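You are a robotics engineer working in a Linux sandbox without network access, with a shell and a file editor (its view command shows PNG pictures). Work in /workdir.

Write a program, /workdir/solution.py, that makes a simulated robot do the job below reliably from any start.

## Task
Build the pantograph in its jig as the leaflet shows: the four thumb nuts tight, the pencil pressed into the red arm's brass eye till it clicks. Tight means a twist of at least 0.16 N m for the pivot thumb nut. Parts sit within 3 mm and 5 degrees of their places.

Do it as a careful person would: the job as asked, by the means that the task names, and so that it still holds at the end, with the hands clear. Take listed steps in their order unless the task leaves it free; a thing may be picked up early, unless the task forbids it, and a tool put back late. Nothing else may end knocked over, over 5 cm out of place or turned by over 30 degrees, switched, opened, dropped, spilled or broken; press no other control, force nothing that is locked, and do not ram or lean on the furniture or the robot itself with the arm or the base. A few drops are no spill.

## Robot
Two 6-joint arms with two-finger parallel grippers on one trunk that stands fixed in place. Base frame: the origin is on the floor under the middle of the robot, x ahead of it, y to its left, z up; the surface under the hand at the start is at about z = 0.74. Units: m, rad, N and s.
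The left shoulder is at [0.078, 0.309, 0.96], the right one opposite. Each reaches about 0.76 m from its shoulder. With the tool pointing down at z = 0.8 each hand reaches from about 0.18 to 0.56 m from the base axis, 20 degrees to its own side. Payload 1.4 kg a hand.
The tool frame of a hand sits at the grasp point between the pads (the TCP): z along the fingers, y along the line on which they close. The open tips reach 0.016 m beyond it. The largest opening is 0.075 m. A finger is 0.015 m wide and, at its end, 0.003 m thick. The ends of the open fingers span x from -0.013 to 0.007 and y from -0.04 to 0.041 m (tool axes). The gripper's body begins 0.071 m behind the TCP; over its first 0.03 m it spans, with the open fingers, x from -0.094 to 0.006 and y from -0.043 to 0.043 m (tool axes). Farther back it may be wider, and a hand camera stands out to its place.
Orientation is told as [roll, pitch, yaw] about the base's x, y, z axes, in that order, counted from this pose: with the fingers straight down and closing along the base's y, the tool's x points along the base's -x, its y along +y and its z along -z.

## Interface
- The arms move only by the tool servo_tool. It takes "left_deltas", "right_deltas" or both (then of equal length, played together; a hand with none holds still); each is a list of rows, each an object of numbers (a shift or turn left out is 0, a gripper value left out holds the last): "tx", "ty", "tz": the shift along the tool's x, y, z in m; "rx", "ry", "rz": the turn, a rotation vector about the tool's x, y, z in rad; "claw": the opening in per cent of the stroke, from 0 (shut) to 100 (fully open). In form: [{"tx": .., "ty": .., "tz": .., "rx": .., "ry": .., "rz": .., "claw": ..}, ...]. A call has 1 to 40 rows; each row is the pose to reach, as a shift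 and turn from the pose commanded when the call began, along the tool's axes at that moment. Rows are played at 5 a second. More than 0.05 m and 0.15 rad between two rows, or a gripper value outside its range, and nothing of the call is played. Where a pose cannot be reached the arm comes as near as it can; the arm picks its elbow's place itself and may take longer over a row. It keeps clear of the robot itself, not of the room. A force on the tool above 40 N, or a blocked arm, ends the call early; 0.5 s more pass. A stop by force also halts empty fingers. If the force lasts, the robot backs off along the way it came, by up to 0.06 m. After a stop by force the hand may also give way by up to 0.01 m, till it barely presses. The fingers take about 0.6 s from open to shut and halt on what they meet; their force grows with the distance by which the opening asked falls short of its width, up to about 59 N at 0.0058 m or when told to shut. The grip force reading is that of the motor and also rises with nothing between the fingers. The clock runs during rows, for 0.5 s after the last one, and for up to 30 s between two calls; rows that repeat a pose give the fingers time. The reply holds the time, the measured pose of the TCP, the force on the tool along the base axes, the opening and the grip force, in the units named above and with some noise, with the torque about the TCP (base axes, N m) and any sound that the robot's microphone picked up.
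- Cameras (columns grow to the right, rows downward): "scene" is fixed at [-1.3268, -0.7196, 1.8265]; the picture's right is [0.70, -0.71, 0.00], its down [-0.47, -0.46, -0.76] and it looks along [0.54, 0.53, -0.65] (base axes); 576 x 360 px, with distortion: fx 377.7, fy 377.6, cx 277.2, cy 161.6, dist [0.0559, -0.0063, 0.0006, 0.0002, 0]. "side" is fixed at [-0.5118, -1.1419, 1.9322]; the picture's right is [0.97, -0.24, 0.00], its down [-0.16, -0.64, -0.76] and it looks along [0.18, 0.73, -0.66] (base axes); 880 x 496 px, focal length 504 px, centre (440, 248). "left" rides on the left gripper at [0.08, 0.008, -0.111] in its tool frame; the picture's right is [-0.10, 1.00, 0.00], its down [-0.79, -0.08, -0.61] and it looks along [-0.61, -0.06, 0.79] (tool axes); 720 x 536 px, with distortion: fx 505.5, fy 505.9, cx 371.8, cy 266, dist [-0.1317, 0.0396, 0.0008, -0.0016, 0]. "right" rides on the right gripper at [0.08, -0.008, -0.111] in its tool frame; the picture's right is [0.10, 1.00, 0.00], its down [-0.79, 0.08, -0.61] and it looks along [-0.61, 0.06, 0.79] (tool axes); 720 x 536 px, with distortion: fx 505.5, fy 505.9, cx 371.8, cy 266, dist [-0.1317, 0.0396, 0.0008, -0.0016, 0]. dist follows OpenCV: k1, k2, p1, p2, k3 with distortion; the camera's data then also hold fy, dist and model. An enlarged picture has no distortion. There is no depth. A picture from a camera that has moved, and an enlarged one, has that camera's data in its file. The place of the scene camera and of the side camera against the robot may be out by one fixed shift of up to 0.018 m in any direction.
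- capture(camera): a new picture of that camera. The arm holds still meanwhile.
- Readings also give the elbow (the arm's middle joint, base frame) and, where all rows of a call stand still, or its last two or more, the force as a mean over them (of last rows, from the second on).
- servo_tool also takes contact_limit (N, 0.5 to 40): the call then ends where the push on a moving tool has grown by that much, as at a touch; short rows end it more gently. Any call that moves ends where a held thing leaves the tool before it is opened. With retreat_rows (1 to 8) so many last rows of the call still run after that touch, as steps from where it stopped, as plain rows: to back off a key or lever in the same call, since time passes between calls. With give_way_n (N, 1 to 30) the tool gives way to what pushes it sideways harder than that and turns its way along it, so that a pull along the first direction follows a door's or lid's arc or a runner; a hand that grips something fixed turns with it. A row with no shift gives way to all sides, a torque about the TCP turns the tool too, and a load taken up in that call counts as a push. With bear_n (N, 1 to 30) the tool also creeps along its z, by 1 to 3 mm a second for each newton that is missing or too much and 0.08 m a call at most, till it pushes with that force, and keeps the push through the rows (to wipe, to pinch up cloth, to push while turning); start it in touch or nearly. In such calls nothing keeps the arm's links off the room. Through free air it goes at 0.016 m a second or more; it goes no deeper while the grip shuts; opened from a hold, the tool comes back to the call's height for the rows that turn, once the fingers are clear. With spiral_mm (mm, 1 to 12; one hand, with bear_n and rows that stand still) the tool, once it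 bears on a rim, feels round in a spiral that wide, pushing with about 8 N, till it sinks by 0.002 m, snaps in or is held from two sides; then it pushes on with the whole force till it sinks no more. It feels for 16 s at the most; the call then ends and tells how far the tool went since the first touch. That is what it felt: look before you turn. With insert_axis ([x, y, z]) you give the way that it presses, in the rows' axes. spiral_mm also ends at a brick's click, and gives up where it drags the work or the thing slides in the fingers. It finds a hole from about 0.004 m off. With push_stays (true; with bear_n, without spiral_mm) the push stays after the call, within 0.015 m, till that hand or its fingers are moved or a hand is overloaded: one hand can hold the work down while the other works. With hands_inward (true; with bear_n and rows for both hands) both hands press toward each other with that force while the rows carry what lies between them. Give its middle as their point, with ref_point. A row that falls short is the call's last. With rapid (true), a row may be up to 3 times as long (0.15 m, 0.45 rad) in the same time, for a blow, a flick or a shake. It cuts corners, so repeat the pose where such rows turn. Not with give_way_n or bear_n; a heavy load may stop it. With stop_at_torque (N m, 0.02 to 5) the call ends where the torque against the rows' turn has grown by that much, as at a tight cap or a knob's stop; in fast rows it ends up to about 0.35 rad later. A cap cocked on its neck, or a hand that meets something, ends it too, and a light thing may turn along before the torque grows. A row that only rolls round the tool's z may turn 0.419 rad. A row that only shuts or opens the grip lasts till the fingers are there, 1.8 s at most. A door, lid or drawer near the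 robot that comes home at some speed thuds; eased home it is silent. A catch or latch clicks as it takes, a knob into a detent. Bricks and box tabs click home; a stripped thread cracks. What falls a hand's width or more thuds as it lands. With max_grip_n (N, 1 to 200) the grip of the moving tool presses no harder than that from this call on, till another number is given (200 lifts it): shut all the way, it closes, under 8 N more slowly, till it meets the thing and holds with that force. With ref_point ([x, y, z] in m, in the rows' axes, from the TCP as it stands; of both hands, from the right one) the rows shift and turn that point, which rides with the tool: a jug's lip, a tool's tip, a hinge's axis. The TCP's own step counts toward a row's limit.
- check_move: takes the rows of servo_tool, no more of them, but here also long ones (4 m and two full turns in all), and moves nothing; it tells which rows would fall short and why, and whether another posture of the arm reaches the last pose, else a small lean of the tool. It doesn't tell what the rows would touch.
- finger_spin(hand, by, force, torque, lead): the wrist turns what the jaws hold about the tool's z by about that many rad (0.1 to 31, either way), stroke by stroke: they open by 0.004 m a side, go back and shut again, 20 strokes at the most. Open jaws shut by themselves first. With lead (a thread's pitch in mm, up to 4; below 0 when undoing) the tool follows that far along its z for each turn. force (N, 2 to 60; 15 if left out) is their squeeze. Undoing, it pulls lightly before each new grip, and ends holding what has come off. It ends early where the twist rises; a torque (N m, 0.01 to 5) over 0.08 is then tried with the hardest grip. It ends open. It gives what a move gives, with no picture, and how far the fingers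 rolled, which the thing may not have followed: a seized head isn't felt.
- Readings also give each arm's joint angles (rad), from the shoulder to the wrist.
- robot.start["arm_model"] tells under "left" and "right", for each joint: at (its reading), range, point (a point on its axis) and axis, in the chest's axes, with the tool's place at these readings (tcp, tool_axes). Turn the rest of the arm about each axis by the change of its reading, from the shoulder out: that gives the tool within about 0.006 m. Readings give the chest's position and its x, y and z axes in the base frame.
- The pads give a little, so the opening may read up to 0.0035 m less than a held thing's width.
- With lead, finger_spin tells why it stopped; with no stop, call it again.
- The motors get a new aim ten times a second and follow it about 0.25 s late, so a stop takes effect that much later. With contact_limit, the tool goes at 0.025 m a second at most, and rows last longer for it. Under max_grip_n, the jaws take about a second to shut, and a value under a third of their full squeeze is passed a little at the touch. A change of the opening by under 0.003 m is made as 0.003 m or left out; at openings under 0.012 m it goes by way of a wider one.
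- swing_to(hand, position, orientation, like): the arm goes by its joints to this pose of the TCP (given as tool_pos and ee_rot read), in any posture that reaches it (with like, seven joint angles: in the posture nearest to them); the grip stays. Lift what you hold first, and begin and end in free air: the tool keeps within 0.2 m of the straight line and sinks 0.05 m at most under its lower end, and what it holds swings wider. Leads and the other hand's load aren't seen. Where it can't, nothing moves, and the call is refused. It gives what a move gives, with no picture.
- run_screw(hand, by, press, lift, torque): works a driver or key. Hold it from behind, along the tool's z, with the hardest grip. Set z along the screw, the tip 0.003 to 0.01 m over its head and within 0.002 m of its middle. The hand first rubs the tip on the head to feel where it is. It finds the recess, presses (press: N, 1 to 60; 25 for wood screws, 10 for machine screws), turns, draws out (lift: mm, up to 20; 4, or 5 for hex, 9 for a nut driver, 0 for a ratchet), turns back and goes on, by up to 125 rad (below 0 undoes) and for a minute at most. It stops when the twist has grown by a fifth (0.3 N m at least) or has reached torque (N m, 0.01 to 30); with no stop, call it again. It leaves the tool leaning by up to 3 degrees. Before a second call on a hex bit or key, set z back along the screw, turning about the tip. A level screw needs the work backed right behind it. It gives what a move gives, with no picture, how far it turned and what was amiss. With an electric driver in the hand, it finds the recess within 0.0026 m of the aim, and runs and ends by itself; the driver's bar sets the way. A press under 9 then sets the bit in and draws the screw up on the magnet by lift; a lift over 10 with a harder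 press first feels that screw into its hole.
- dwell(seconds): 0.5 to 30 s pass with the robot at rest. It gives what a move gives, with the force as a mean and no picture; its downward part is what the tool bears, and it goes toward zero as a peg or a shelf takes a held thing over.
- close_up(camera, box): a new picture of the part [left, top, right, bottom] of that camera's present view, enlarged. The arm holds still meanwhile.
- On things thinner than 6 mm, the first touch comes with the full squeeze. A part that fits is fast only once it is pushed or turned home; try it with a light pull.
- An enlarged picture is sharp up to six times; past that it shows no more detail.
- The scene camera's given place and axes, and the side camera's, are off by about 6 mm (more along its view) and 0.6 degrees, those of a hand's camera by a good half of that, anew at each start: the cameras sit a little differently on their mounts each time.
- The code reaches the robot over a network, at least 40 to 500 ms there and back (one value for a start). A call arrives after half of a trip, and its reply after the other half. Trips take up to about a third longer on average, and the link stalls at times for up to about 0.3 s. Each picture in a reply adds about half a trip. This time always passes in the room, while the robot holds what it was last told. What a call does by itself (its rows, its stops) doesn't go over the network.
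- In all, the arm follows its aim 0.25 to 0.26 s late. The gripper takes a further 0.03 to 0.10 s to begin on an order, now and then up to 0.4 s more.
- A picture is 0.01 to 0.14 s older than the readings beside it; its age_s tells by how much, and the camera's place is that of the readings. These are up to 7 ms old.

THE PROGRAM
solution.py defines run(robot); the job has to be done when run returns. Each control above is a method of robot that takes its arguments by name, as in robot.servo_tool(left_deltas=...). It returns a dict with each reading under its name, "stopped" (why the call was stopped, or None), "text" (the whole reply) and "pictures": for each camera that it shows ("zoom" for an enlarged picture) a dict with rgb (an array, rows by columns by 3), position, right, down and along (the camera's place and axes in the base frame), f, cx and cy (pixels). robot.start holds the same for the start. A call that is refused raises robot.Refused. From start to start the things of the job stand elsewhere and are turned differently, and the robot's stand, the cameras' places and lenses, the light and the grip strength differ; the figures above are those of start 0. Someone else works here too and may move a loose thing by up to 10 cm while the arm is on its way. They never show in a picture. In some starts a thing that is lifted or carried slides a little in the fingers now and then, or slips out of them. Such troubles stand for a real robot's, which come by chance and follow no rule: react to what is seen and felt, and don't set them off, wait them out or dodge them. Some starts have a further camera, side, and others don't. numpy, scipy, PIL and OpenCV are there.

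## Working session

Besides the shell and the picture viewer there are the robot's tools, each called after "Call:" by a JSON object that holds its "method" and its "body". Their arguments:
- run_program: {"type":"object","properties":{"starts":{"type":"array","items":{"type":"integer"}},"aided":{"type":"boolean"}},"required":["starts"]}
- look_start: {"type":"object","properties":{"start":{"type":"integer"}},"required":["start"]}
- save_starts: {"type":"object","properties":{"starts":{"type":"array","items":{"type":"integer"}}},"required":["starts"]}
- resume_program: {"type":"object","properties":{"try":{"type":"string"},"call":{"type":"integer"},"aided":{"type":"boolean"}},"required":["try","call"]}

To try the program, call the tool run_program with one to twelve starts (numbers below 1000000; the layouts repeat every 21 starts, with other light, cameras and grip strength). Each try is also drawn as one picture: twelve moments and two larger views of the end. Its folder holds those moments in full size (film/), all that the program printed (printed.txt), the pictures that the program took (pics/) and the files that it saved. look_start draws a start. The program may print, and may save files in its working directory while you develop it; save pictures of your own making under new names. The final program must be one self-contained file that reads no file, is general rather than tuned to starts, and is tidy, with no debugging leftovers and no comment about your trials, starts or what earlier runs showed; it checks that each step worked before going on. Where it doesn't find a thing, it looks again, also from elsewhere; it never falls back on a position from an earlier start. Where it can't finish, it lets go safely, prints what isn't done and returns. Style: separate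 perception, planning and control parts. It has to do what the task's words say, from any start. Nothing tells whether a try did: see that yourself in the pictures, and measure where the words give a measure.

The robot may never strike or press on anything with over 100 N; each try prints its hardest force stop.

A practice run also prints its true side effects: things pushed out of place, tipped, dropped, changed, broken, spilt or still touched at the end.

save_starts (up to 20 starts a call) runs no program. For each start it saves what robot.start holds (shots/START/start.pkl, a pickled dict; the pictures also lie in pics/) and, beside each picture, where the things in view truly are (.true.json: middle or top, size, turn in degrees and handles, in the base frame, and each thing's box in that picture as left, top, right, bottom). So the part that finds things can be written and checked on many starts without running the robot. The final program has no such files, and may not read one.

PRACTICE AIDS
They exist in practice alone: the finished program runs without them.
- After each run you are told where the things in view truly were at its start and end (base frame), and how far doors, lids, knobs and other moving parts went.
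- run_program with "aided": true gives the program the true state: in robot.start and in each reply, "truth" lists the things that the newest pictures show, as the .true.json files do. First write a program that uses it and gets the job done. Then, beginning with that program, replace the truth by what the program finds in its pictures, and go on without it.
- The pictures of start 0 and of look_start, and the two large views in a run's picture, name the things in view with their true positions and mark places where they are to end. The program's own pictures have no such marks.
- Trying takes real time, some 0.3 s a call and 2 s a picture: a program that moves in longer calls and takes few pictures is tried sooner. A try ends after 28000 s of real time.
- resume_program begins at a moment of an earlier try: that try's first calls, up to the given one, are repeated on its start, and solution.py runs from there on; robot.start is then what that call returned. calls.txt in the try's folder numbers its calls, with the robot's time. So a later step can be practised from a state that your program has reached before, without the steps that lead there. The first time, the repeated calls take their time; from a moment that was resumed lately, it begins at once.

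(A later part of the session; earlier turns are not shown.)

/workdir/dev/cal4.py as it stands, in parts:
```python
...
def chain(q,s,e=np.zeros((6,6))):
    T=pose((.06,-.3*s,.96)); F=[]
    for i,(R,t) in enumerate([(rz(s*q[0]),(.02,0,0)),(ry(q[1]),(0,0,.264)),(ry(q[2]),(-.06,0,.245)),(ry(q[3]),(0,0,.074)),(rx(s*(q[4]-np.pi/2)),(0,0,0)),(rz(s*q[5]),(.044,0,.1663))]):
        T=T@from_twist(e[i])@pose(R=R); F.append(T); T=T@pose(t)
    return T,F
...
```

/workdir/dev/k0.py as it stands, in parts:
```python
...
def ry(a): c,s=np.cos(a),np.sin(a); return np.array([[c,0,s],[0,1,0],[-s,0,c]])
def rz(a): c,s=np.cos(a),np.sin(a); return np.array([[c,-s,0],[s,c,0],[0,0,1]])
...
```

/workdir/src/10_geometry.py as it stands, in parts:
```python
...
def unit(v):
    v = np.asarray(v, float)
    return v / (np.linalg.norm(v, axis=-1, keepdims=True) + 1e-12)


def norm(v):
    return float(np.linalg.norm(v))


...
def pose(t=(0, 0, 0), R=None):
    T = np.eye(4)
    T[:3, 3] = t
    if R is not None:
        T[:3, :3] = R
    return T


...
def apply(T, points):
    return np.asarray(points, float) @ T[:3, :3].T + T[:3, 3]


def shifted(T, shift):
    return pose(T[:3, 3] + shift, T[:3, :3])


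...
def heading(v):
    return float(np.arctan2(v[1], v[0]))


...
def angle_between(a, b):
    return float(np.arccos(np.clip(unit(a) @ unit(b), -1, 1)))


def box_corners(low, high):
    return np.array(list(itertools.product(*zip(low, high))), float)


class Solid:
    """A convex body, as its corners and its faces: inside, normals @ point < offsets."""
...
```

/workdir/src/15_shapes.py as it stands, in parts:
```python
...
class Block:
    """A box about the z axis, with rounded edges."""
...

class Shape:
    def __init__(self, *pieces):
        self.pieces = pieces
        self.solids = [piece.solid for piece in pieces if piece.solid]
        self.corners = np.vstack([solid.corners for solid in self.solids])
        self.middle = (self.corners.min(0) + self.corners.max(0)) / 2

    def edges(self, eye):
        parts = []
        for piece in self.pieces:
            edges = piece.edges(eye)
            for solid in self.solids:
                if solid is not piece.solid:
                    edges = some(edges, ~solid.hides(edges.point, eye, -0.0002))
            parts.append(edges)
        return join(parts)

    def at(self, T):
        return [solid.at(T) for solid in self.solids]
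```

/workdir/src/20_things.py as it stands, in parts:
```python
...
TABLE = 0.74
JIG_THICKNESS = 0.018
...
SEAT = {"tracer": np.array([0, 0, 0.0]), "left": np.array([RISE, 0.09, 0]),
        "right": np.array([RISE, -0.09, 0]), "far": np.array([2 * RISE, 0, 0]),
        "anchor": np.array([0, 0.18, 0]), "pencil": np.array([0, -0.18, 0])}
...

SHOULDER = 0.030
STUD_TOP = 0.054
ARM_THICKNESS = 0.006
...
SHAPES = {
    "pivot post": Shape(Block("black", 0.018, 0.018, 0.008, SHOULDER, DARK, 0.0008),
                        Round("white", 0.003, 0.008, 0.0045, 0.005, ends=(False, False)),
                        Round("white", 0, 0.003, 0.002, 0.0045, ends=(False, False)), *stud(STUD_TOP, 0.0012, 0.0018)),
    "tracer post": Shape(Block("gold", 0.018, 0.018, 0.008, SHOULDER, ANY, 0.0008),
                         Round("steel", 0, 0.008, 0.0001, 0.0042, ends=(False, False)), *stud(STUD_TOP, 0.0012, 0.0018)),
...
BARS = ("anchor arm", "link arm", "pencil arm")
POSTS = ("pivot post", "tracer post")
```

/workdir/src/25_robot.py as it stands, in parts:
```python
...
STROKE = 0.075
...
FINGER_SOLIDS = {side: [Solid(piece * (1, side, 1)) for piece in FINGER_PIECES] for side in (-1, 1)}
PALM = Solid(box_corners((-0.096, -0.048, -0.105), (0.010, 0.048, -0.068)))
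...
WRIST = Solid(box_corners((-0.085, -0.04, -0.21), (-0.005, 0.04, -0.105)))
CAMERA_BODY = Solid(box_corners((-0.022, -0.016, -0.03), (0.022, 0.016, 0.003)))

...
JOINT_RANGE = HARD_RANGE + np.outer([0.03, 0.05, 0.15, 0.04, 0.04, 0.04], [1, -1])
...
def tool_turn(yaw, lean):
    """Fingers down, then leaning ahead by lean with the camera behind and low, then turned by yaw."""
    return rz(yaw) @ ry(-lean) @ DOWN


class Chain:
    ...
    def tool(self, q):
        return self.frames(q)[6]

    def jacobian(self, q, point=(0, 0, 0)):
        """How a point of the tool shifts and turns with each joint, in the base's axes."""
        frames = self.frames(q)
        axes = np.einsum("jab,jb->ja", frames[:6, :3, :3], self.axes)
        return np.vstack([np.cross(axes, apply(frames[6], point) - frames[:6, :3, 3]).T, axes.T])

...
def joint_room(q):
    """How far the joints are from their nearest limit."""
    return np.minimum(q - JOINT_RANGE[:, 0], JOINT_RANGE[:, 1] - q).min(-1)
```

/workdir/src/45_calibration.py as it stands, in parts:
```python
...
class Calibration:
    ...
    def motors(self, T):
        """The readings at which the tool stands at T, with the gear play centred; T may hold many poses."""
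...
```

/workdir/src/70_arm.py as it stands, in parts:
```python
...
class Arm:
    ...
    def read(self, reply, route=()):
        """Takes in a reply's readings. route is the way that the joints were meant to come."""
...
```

View /workdir/m1.png

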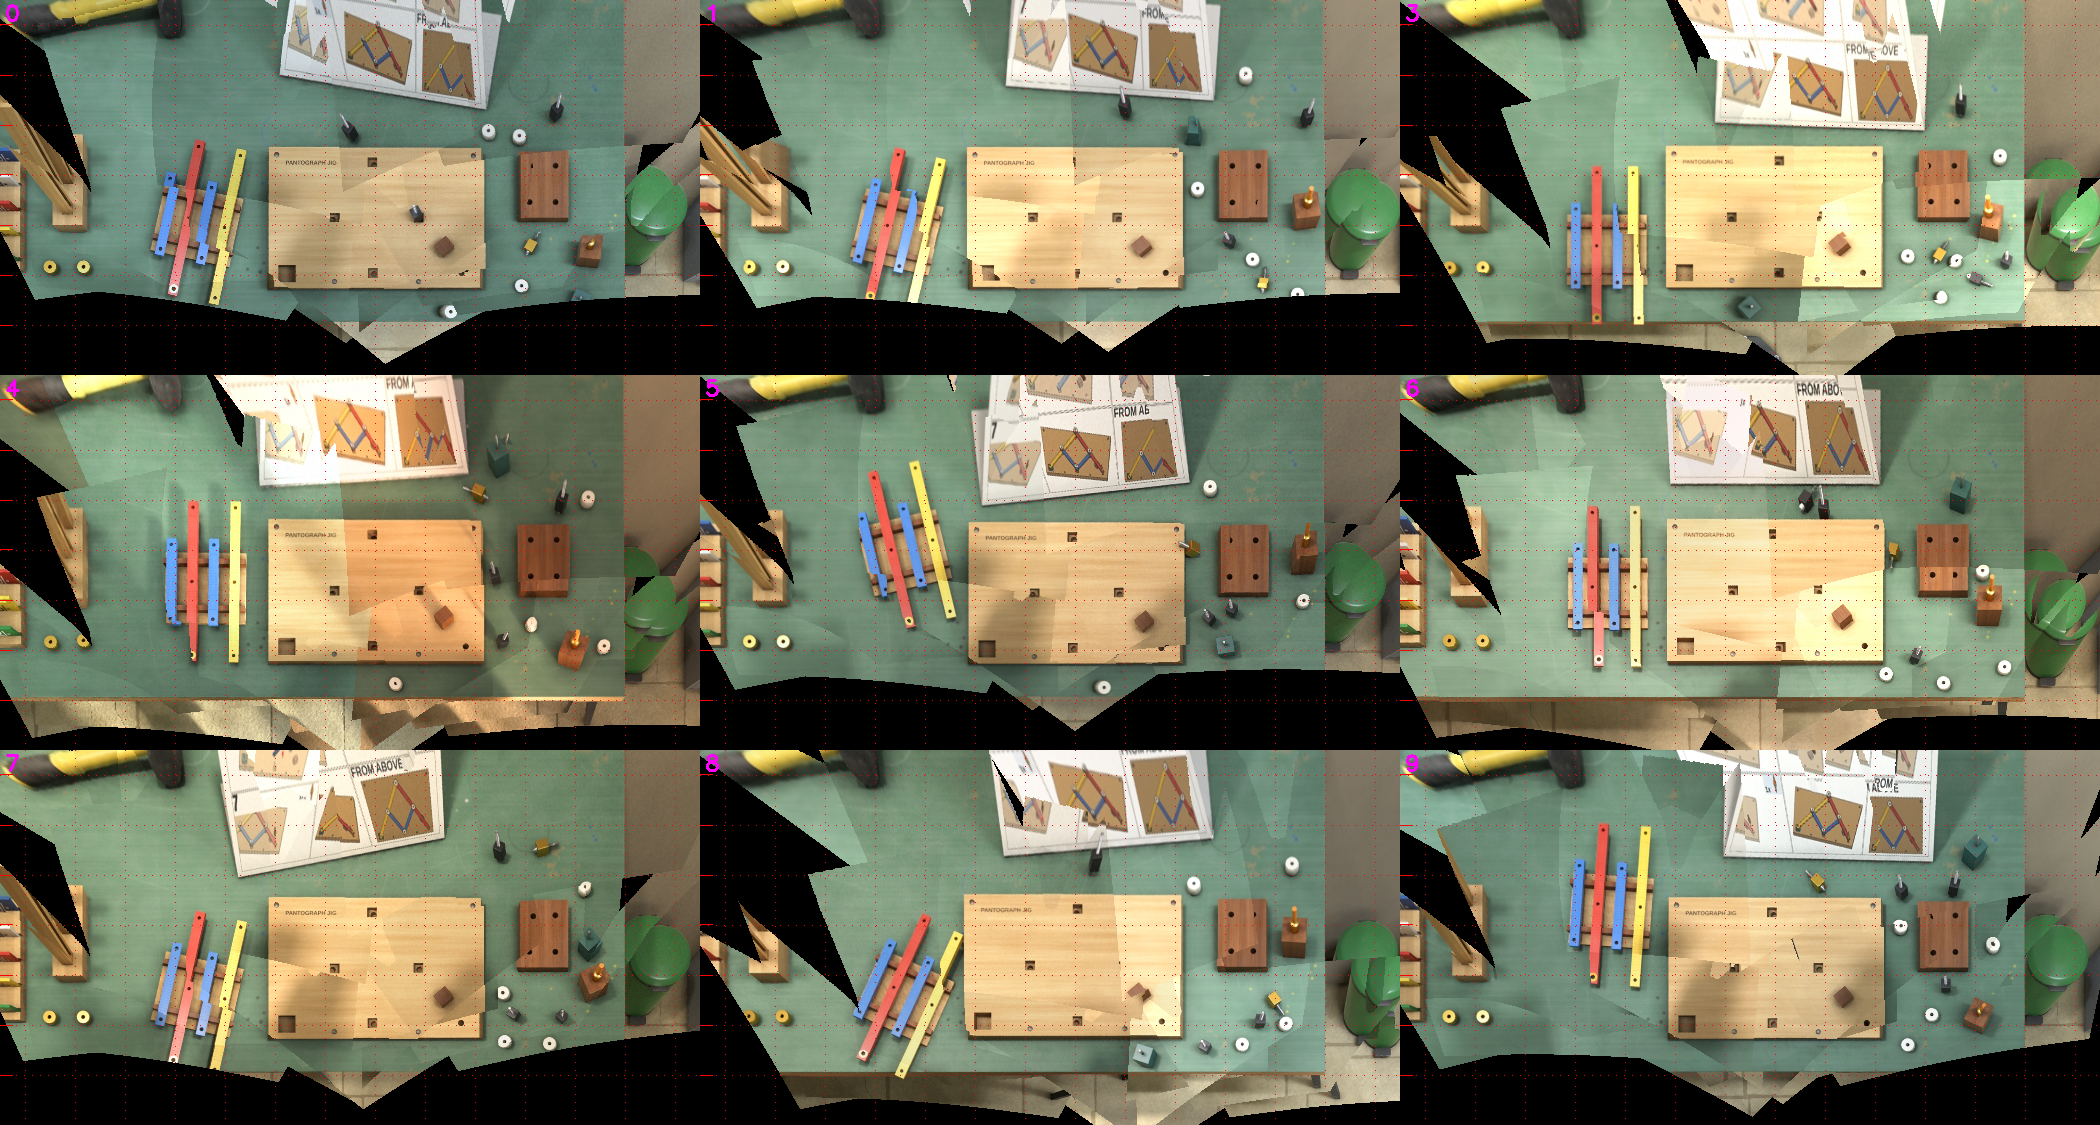

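```bash
cd /workdir; python - <<'E'
import pickle
L=pickle.load(open('runs/008_start0/log.pkl','rb'))
for e in [e for e in L if e['kind']=='pic'][4:6]: print({k:v for k,v in e['pic'].items() if k!='rgb'},e['box'],e['pic']['rgb'].mean((0,1)))
a,b=[e for e in L if e['kind']=='pic'][4:6]; print(a['pic']['rgb'][170:410,220:540].mean((0,1)))
E
cat > src/60_terrain.py <<'E'

# ----------------------------------------------------------------------------
# Planning: the room that the hand has over the table
# ----------------------------------------------------------------------------

MARGINS = (0.001, 0.003, 0.006, 0.012, 0.02)


def skin(solid, spacing):
    """Points all over a body's surface."""
    points = []
    for triangle in solid.corners[ConvexHull(solid.corners).simplices]:
        count = int(np.linalg.norm(triangle - np.roll(triangle, 1, 0), axis=1).max() / spacing * 1.5) + 1
        points += [np.array([i, j, count - i - j]) @ triangle / count for i in range(count + 1) for j in range(count + 1 - i)]
    points = np.vstack([solid.corners, points])
    first = np.unique(np.round(points / spacing), axis=0, return_index=True)[1]
    return points[np.union1d(first, np.arange(len(solid.corners)))]


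FINGER_SKINS = [skin(solid, spacing) for solid, spacing in zip(FINGER_SOLIDS[1], (0.004, 0.009))]
BODY_SKIN = np.vstack([skin(PALM, 0.013), skin(WRIST, 0.025), skin(CAMERA_BODY, 0.009)])


def hand_points(opening):
    """Points on the fingertips, and on the rest of the hand."""
    tips, roots = (np.vstack([(points + Y * opening / 2) * (1, side, 1) for side in (-1, 1)]) for points in FINGER_SKINS)
    return tips, np.vstack([roots, BODY_SKIN])


class Terrain:
    """The height of all that stands on the table, also widened by each of the margins."""
    CELL = 0.002
    ORIGIN = np.array([-0.35, -0.75])
    SIZE = (500, 850)

    def __init__(self, scene, without=None):
        self.to_jig = inv(scene.jig)
        self.height = np.full(self.SIZE, TABLE, np.float32)
        self.height[:, int((WORK_AREA[1, 1] - self.ORIGIN[1]) / self.CELL):] = TABLE + CLUTTER_HEIGHT
        paper = cv2.resize(scene.paper().astype(np.uint8), self.SIZE[::-1], interpolation=cv2.INTER_NEAREST)
        self.height = np.maximum(self.height, TABLE + np.minimum(cv2.distanceTransform(paper, cv2.DIST_L2, 3) * 0.006, 0.3))
        for solid in scene.fixtures() + [s for thing in scene.things if thing is not without for s in thing.solids]:
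            outline = cv2.convexHull((self.cells(solid.corners)[:, ::-1] * 8).round().astype(np.int32))
            mask = cv2.fillConvexPoly(np.zeros(self.SIZE, np.uint8), outline, 1, shift=3) > 0
            self.height[mask] = np.maximum(self.height[mask], solid.corners[:, 2].max())
        self.widened = np.stack([cv2.dilate(self.height, cv2.getStructuringElement(
            cv2.MORPH_ELLIPSE, (2 * int(margin / self.CELL) + 1,) * 2)).ravel() for margin in MARGINS], 1)

    def cells(self, points):
        return (points @ self.to_jig[:2, :3].T + self.to_jig[:2, 3] - self.ORIGIN) / self.CELL

    def over(self, points):
        """How high points are over the terrain, for each margin."""
        cells = np.clip(self.cells(points) + 0.5, 0, np.subtract(self.SIZE, 1)).astype(int)
        return points[..., 2:] - self.widened[cells[..., 0] * self.SIZE[1] + cells[..., 1]]

    def crowding(self, tools, opening):
        """The cost of the hand's nearness to things at many poses; infinite where it would touch."""
        tips, body = hand_points(opening)
        costs = []
        for batch in np.array_split(tools, len(tools) // 200 + 1):
            tip_room, body_room = (self.over(np.einsum("nab,pb->npa", batch[:, :3, :3], points) + batch[:, None, :3, 3]).min(1)
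                                   for points in (tips, body))
            costs.append((tip_room[:, :4] < (0.0005, 0.001, 0.0015, 0.002)) @ (1e6, 1.5, 0.6, 0.2)
                         + (body_room[:, 1:] < (0.002, 0.005, 0.008, 0.012)) @ (1e6, 2.0, 0.6, 0.2))
        costs = np.concatenate(costs)
        return np.where(costs < 1e5, costs, np.inf)
E
cat > src/62_grasps.py <<'E'

# ----------------------------------------------------------------------------
# Planning: how each part may be held
# ----------------------------------------------------------------------------

Grasp = namedtuple("Grasp", "tool point width round cost")
TIP_OUTLINE = np.array([(7.3, 12.8), (-7, 15), (-31, -16), (7.5, -16)]) / 1000
LEANS = np.radians([-42, -32, -20, -10, 0, 10, 20, 28, 35, 41, 46, 50, 54, 58, 62, 65])


def pad_point(lean, depth):
    """The middle of a leaning pad, at a given height over its lowest corner."""
    height = TIP_OUTLINE @ (np.sin(lean), np.cos(lean))
    height = height.max() - height - depth
    ends = [a + (b - a) * p / (p - q) for a, b, p, q in zip(TIP_OUTLINE, np.roll(TIP_OUTLINE, 1, 0), height, np.roll(height, 1))
            if p * q < 0]
    tip = TIP_OUTLINE[:2].mean(0)
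    x, z = np.mean([tip + (end - tip) * min(1, 0.02 / norm(end - tip)) for end in ends], 0)
    return np.array([x, 0, z])


def grasps_at(point, width, depth, is_round, yaws=(0,), cost=0.0, lying=0):
    """Grasps at a point of a part, for all leans. lying is 1 or -1 for the two ways along a part on its side."""
    point = np.array(point, float)
    found = []
    for yaw, lean in itertools.product(yaws, LEANS):
        R = tool_turn(yaw, lean + lying * np.pi / 2)
        found.append(Grasp(pose(point - R @ pad_point(lean, depth), R), point, width, is_round, cost))
    return found


@functools.cache
def grasps_of(kind):
    quarter = np.arange(6) * np.pi / 12
    if kind in POSTS:
        return (grasps_at(Z * 0.045, 0.006, 0.009, True, quarter, 0.3) + grasps_at(Z * 0.026, 0.018, 0.005, False)
                + sum((grasps_at(Z * 0.046, 0.006, 0.006, True, cost=0.5, lying=way)
                       + grasps_at(Z * 0.019, 0.018, 0.005, False, lying=way) for way in (-1, 1)), []))
    if kind == "anchor block":
        return (grasps_at(Z * 0.04, 0.006, 0.007, True, quarter, 0.5) + grasps_at(Z * 0.026, 0.032, 0.005, False)
                + sum((grasps_at(Z * 0.039, 0.006, 0.006, True, cost=0.5, lying=way) for way in (-1, 1)), []))
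    if kind == "thumb nut":
        return grasps_at(Z * 0.009, 0.026, 0.006, True)
    if kind in BARS:
        offsets = (-0.025, 0, 0.025) if kind == "link arm" else (-0.07, -0.028, 0.028, 0.07)
        return sum((grasps_at((x, 0, z), 0.018, depth, False, (0, np.pi), cost + 12 * abs(x))
                    for x in offsets for z, depth, cost in ((0.003, 0.006, 0), (0.004, 0.003, 1.5))), [])
    return (grasps_at(Z * 0.067, 0.008, 0.008, True)
            + sum((grasps_at(Z * 0.066, 0.008, 0.004, True, cost=0.5, lying=way)
                   + grasps_at(Z * 0.047, 0.016, 0.005, True, lying=way) for way in (-1, 1)), []))


@functools.cache
def symmetries_of(kind):
    """The turns about its own axis that leave a part as it is."""
    count = 1 if kind in BARS else 4 if kind in POSTS + ("anchor block",) else 24
    return np.array([pose(R=rz(2 * np.pi * k / count)) for k in range(count)])
E
cat > src/64_planner.py <<'E'

# ----------------------------------------------------------------------------
# Planning: which hand takes a part, how, and by which way
# ----------------------------------------------------------------------------

Move = namedtuple("Move", "cost arm grasp goal final")
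HOVER = 0.045
FINGER_ROOM = 0.012


def posture_cost(arm, tools):
    """How awkward tool poses are for an arm; infinite where they are out of reach."""
    q = arm.calibration.motors(tools)
    room = joint_room(q)
    lean = np.arccos(np.clip(-tools[:, 2, 2], -1, 1))
    cost = 0.8 * lean ** 2 + 0.15 * q[:, 5] ** 2 + 2 * np.clip(1 - room / 0.12, 0, 1) + np.clip(1.2 - q[:, 2], 0, 1) ** 2 * 2
    return np.where(room > 0, cost, np.inf)


def holding_costs(arm, terrain, kind, poses):
    """The cost of each grasp on a part at each pose, at its best symmetry, and that symmetry."""
    grasps, symmetries = grasps_of(kind), symmetries_of(kind)
    tools = np.array(poses)[:, None, None] @ symmetries @ np.array([grasp.tool for grasp in grasps])[:, None]
    costs = np.full(tools.shape[:3], np.inf)
    fit = (abs(tools[..., 2, 1]) < 0.2) & (tools[..., 2, 2] < -0.3)
    raised = tools[fit].copy()
    raised[:, 2, 3] += HOVER
    costs[fit] = posture_cost(arm, tools[fit]) + 0.3 * posture_cost(arm, raised)
    widths = np.array([grasp.width for grasp in grasps])[:, None]
    for width in np.unique(widths):
        chosen = np.isfinite(costs) & (widths == width)
        if chosen.any():
            costs[chosen] += terrain.crowding(tools[chosen], width + FINGER_ROOM)
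    return costs.min(2), costs.argmin(2)


def relay_poses(scene, terrain, kind):
    """Places on the jig, or on the arms that lie in it, where a part can be put down to be taken anew."""
    shape, poses = SHAPES[kind], []
    if kind in BARS:
        turns, spots = [rz(np.pi + a) for a in np.radians([-40, -20, 0, 12, 24, 36])], (0.07, 0.107, 0.14)
        spots = itertools.product(spots, np.arange(-0.12, 0.121, 0.015))
    else:
        lying = kind in POSTS + ("pencil",)
        turns = [rz(a) @ ry(np.pi / 2) for a in np.arange(12) * np.pi / 6] if lying else [np.eye(3)]
        spots = itertools.product((0.025, 0.107, 0.19), (-0.15, -0.075, 0, 0.075, 0.15))
    for (x, y), R in itertools.product(spots, turns):
        T = scene.jig @ pose(np.array([x, y, 0]) - R @ shape.middle * (1, 1, 0), R)
        points = apply(T, shape.skin)
        points[:, 2] -= points[:, 2].min()
        rise = -terrain.over(points * (1, 1, 0))
        floor = rise[:, 3].max()
        bearing = points[rise[:, 0] > floor - 0.0015]
        if kind in BARS:
            along = (bearing - apply(T, shape.middle)) @ T[:3, 0]
            steady = len(along) and min(along.max(), -along.min()) > 0.035 and floor < TABLE + SHOULDER + ARM_THICKNESS + 0.002
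        else:
            sockets = np.linalg.norm(points[:, None, :2] - apply(scene.jig, list(SEAT.values()))[:, :2], axis=2)
            steady = len(bearing) == len(points) and sockets.min() > 0.025 and floor < scene.jig[2, 3] + 0.002
        if steady:
            poses.append(shifted(T, Z * (floor - apply(T, shape.corners)[:, 2].min())))
    return poses


def plan_move(scene, arms, thing, goal, goal_cost=None, shunned=()):
    """The first move of the cheapest way to bring a thing to its goal, with up to two relays, or None."""
    terrain = Terrain(scene, thing)
    grasps, symmetries = grasps_of(thing.kind), symmetries_of(thing.kind)
    base = np.array([2 + grasp.cost for grasp in grasps])
    for relays in (False, True):
        poses = [thing.pose, goal] + (relay_poses(scene, terrain, thing.kind) if relays else [])
        costs, turns = map(np.array, zip(*(holding_costs(arm, terrain, thing.kind, poses) for arm in arms)))
        if goal_cost:
            costs[:, 1] += [goal_cost(arm) for arm in arms]
        for arm, grasp in shunned:
            costs[arms.index(arm), 0] += [3 * (angle_between(g.tool[:3, 2], grasp.tool[:3, 2]) < 0.3) for g in grasps]
        left = np.where(np.arange(len(poses)) == 1, 0, np.inf)
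        for _ in range(2):
            onward = (costs + left[:, None]).min(1)
            left = np.minimum(left, (costs + onward[:, None] + base + 1).min((0, 2)))
            left[0] = np.inf
        total = costs[:, :1] + costs + left[:, None] + base
        a, p, g = np.unravel_index(total.argmin(), total.shape)
        if total[a, p, g] < (np.inf if relays else 8):
            first, second = symmetries[turns[a, 0, g]], symmetries[turns[a, p, g]]
            grasp = grasps[g]._replace(tool=first @ grasps[g].tool, point=apply(first, grasps[g].point))
            return Move(total[a, p, g], arms[a], grasp, poses[p] @ second @ inv(first), p == 1)
    return None


def transit(arm, terrain, goal, opening):
    """A route to the goal's joint angles on which the hand and its load pass over everything."""
    points = np.vstack(hand_points(opening) + ((apply(arm.hold, arm.held.shape.skin),) if arm.held else ()))
    speed = arm.chain.jacobian((arm.q + goal) / 2) @ (goal - arm.q)
    count = int(max(norm(speed[:3]) / 0.03, norm(speed[3:]) / 0.1, abs(goal - arm.q).max() / 0.12)) + 1
    route = np.linspace(arm.q, goal, count + 1)
    tools = np.array([arm.calibration.tool(q, 0) for q in route])
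    room = np.array([terrain.over(apply(T, points))[:, -1].min() for T in tools])
    if count > 1:
        lift = np.clip(0.025 - room, 0, 0.3)
        lift = np.max(lift[:, None] - 0.015 * abs(np.arange(count + 1) - np.arange(count + 1)[:, None]), 0)
        route = [q if rise <= 0 else np.clip(arm.calibration.motors(shifted(T, Z * rise)), *JOINT_RANGE.T)
                 for q, T, rise in zip(route, tools, lift)]
    return list(route) + [goal]


def view_pose(arm, terrain, point, distance, yaws=None):
    """Joint angles from which the hand's camera looks well down on a point, or None."""
    azimuth = heading(point - arm.chain.shoulder)
    sight = arm.calibration.mount[:3, 3] + distance * unit(arm.calibration.mount[:3, :3] @ (0, -0.2, 1))
    yaws = azimuth + np.linspace(-1.2, 1.2, 9) if yaws is None else yaws
    turns = [tool_turn(yaw, lean) for yaw in yaws for lean in np.linspace(-0.3, 1, 14)]
    tools = np.array([pose(point - R @ sight, R) for R in turns])
    costs = posture_cost(arm, tools) + 1.5 * (tools[:, 2, :3] @ unit(sight - arm.calibration.mount[:3, 3]) + 1)
    costs += terrain.crowding(tools, STROKE)
    return arm.calibration.motors(tools[costs.argmin()]) if np.isfinite(costs.min()) else None
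E
python - <<'E'
s=open('src/25_robot.py').read()
s=s.replace("CAMERA_BODY = Solid(box_corners((-0.022, -0.016, -0.03), (0.022, 0.016, 0.003)))",
"CAMERA_BODY = Solid(box_corners((-0.016, -0.028, -0.026), (0.016, 0.028, 0.003))).at(pose((0.08, 0, -0.111), ry(-0.657)))")
open('src/25_robot.py','w').write(s)
s=open('src/60_terrain.py').read()
a=s.index('def skin'); b=s.index('FINGER_SKINS')
sk=s[a:b]; s=s[:a]+s[b:]
open('src/60_terrain.py','w').write(s)
s=open('src/15_shapes.py').read()
s=s.replace('class Shape:',sk+'class Shape:').replace("        self.middle = (self","        self.skin = np.vstack([skin(solid, 0.006) for solid in self.solids])\n        self.middle = (self")
open('src/15_shapes.py','w').write(s)
s=open('src/20_things.py').read()
s=s.replace("\nSHOULDER = 0.030","WORK_AREA = np.array([[-0.12, -0.56], [0.48, 0.54]])\nCLUTTER_HEIGHT = 0.22\n\nSHOULDER = 0.030")
s=s.replace('''    "prop":''','''    "board": Shape(Block("wood", 0.27, 0.43, -JIG_THICKNESS, 0)),
    "rail": Shape(Block("brown", 0.016, 0.06, -0.008, 0)),
    "prop":''')
open('src/20_things.py','w').write(s)
E
```

```text
{'position': array([0.2247, 0.4273, 1.1086]), 'right': array([0.0762, 0.997 , 0.0096]), 'down': array([ 0.7849, -0.0659,  0.6161]), 'along': array([ 0.6149, -0.0394, -0.7876]), 'f': 505.5, 'cx': 371.8, 'cy': 266.0, 'fy': 505.9, 'dist': array([-0.1317,  0.0396,  0.0008, -0.0016,  0.    ]), 'model': 'radial', 'age_s': 0.021} None [103.3867641  112.48300425  99.09053172]
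{'position': array([0.2246, 0.4277, 1.1086]), 'right': array([0.0786, 0.9968, 0.0096]), 'down': array([ 0.7849, -0.0678,  0.616 ]), 'along': array([ 0.6147, -0.0409, -0.7877]), 'f': 1110.6, 'cx': 340.2, 'cy': 215.5, 'age_s': 0.032} [220, 170, 540, 410] [101.99335391 119.99140432 110.51459105]
[101.8930599  119.60132812 111.12670573]
```

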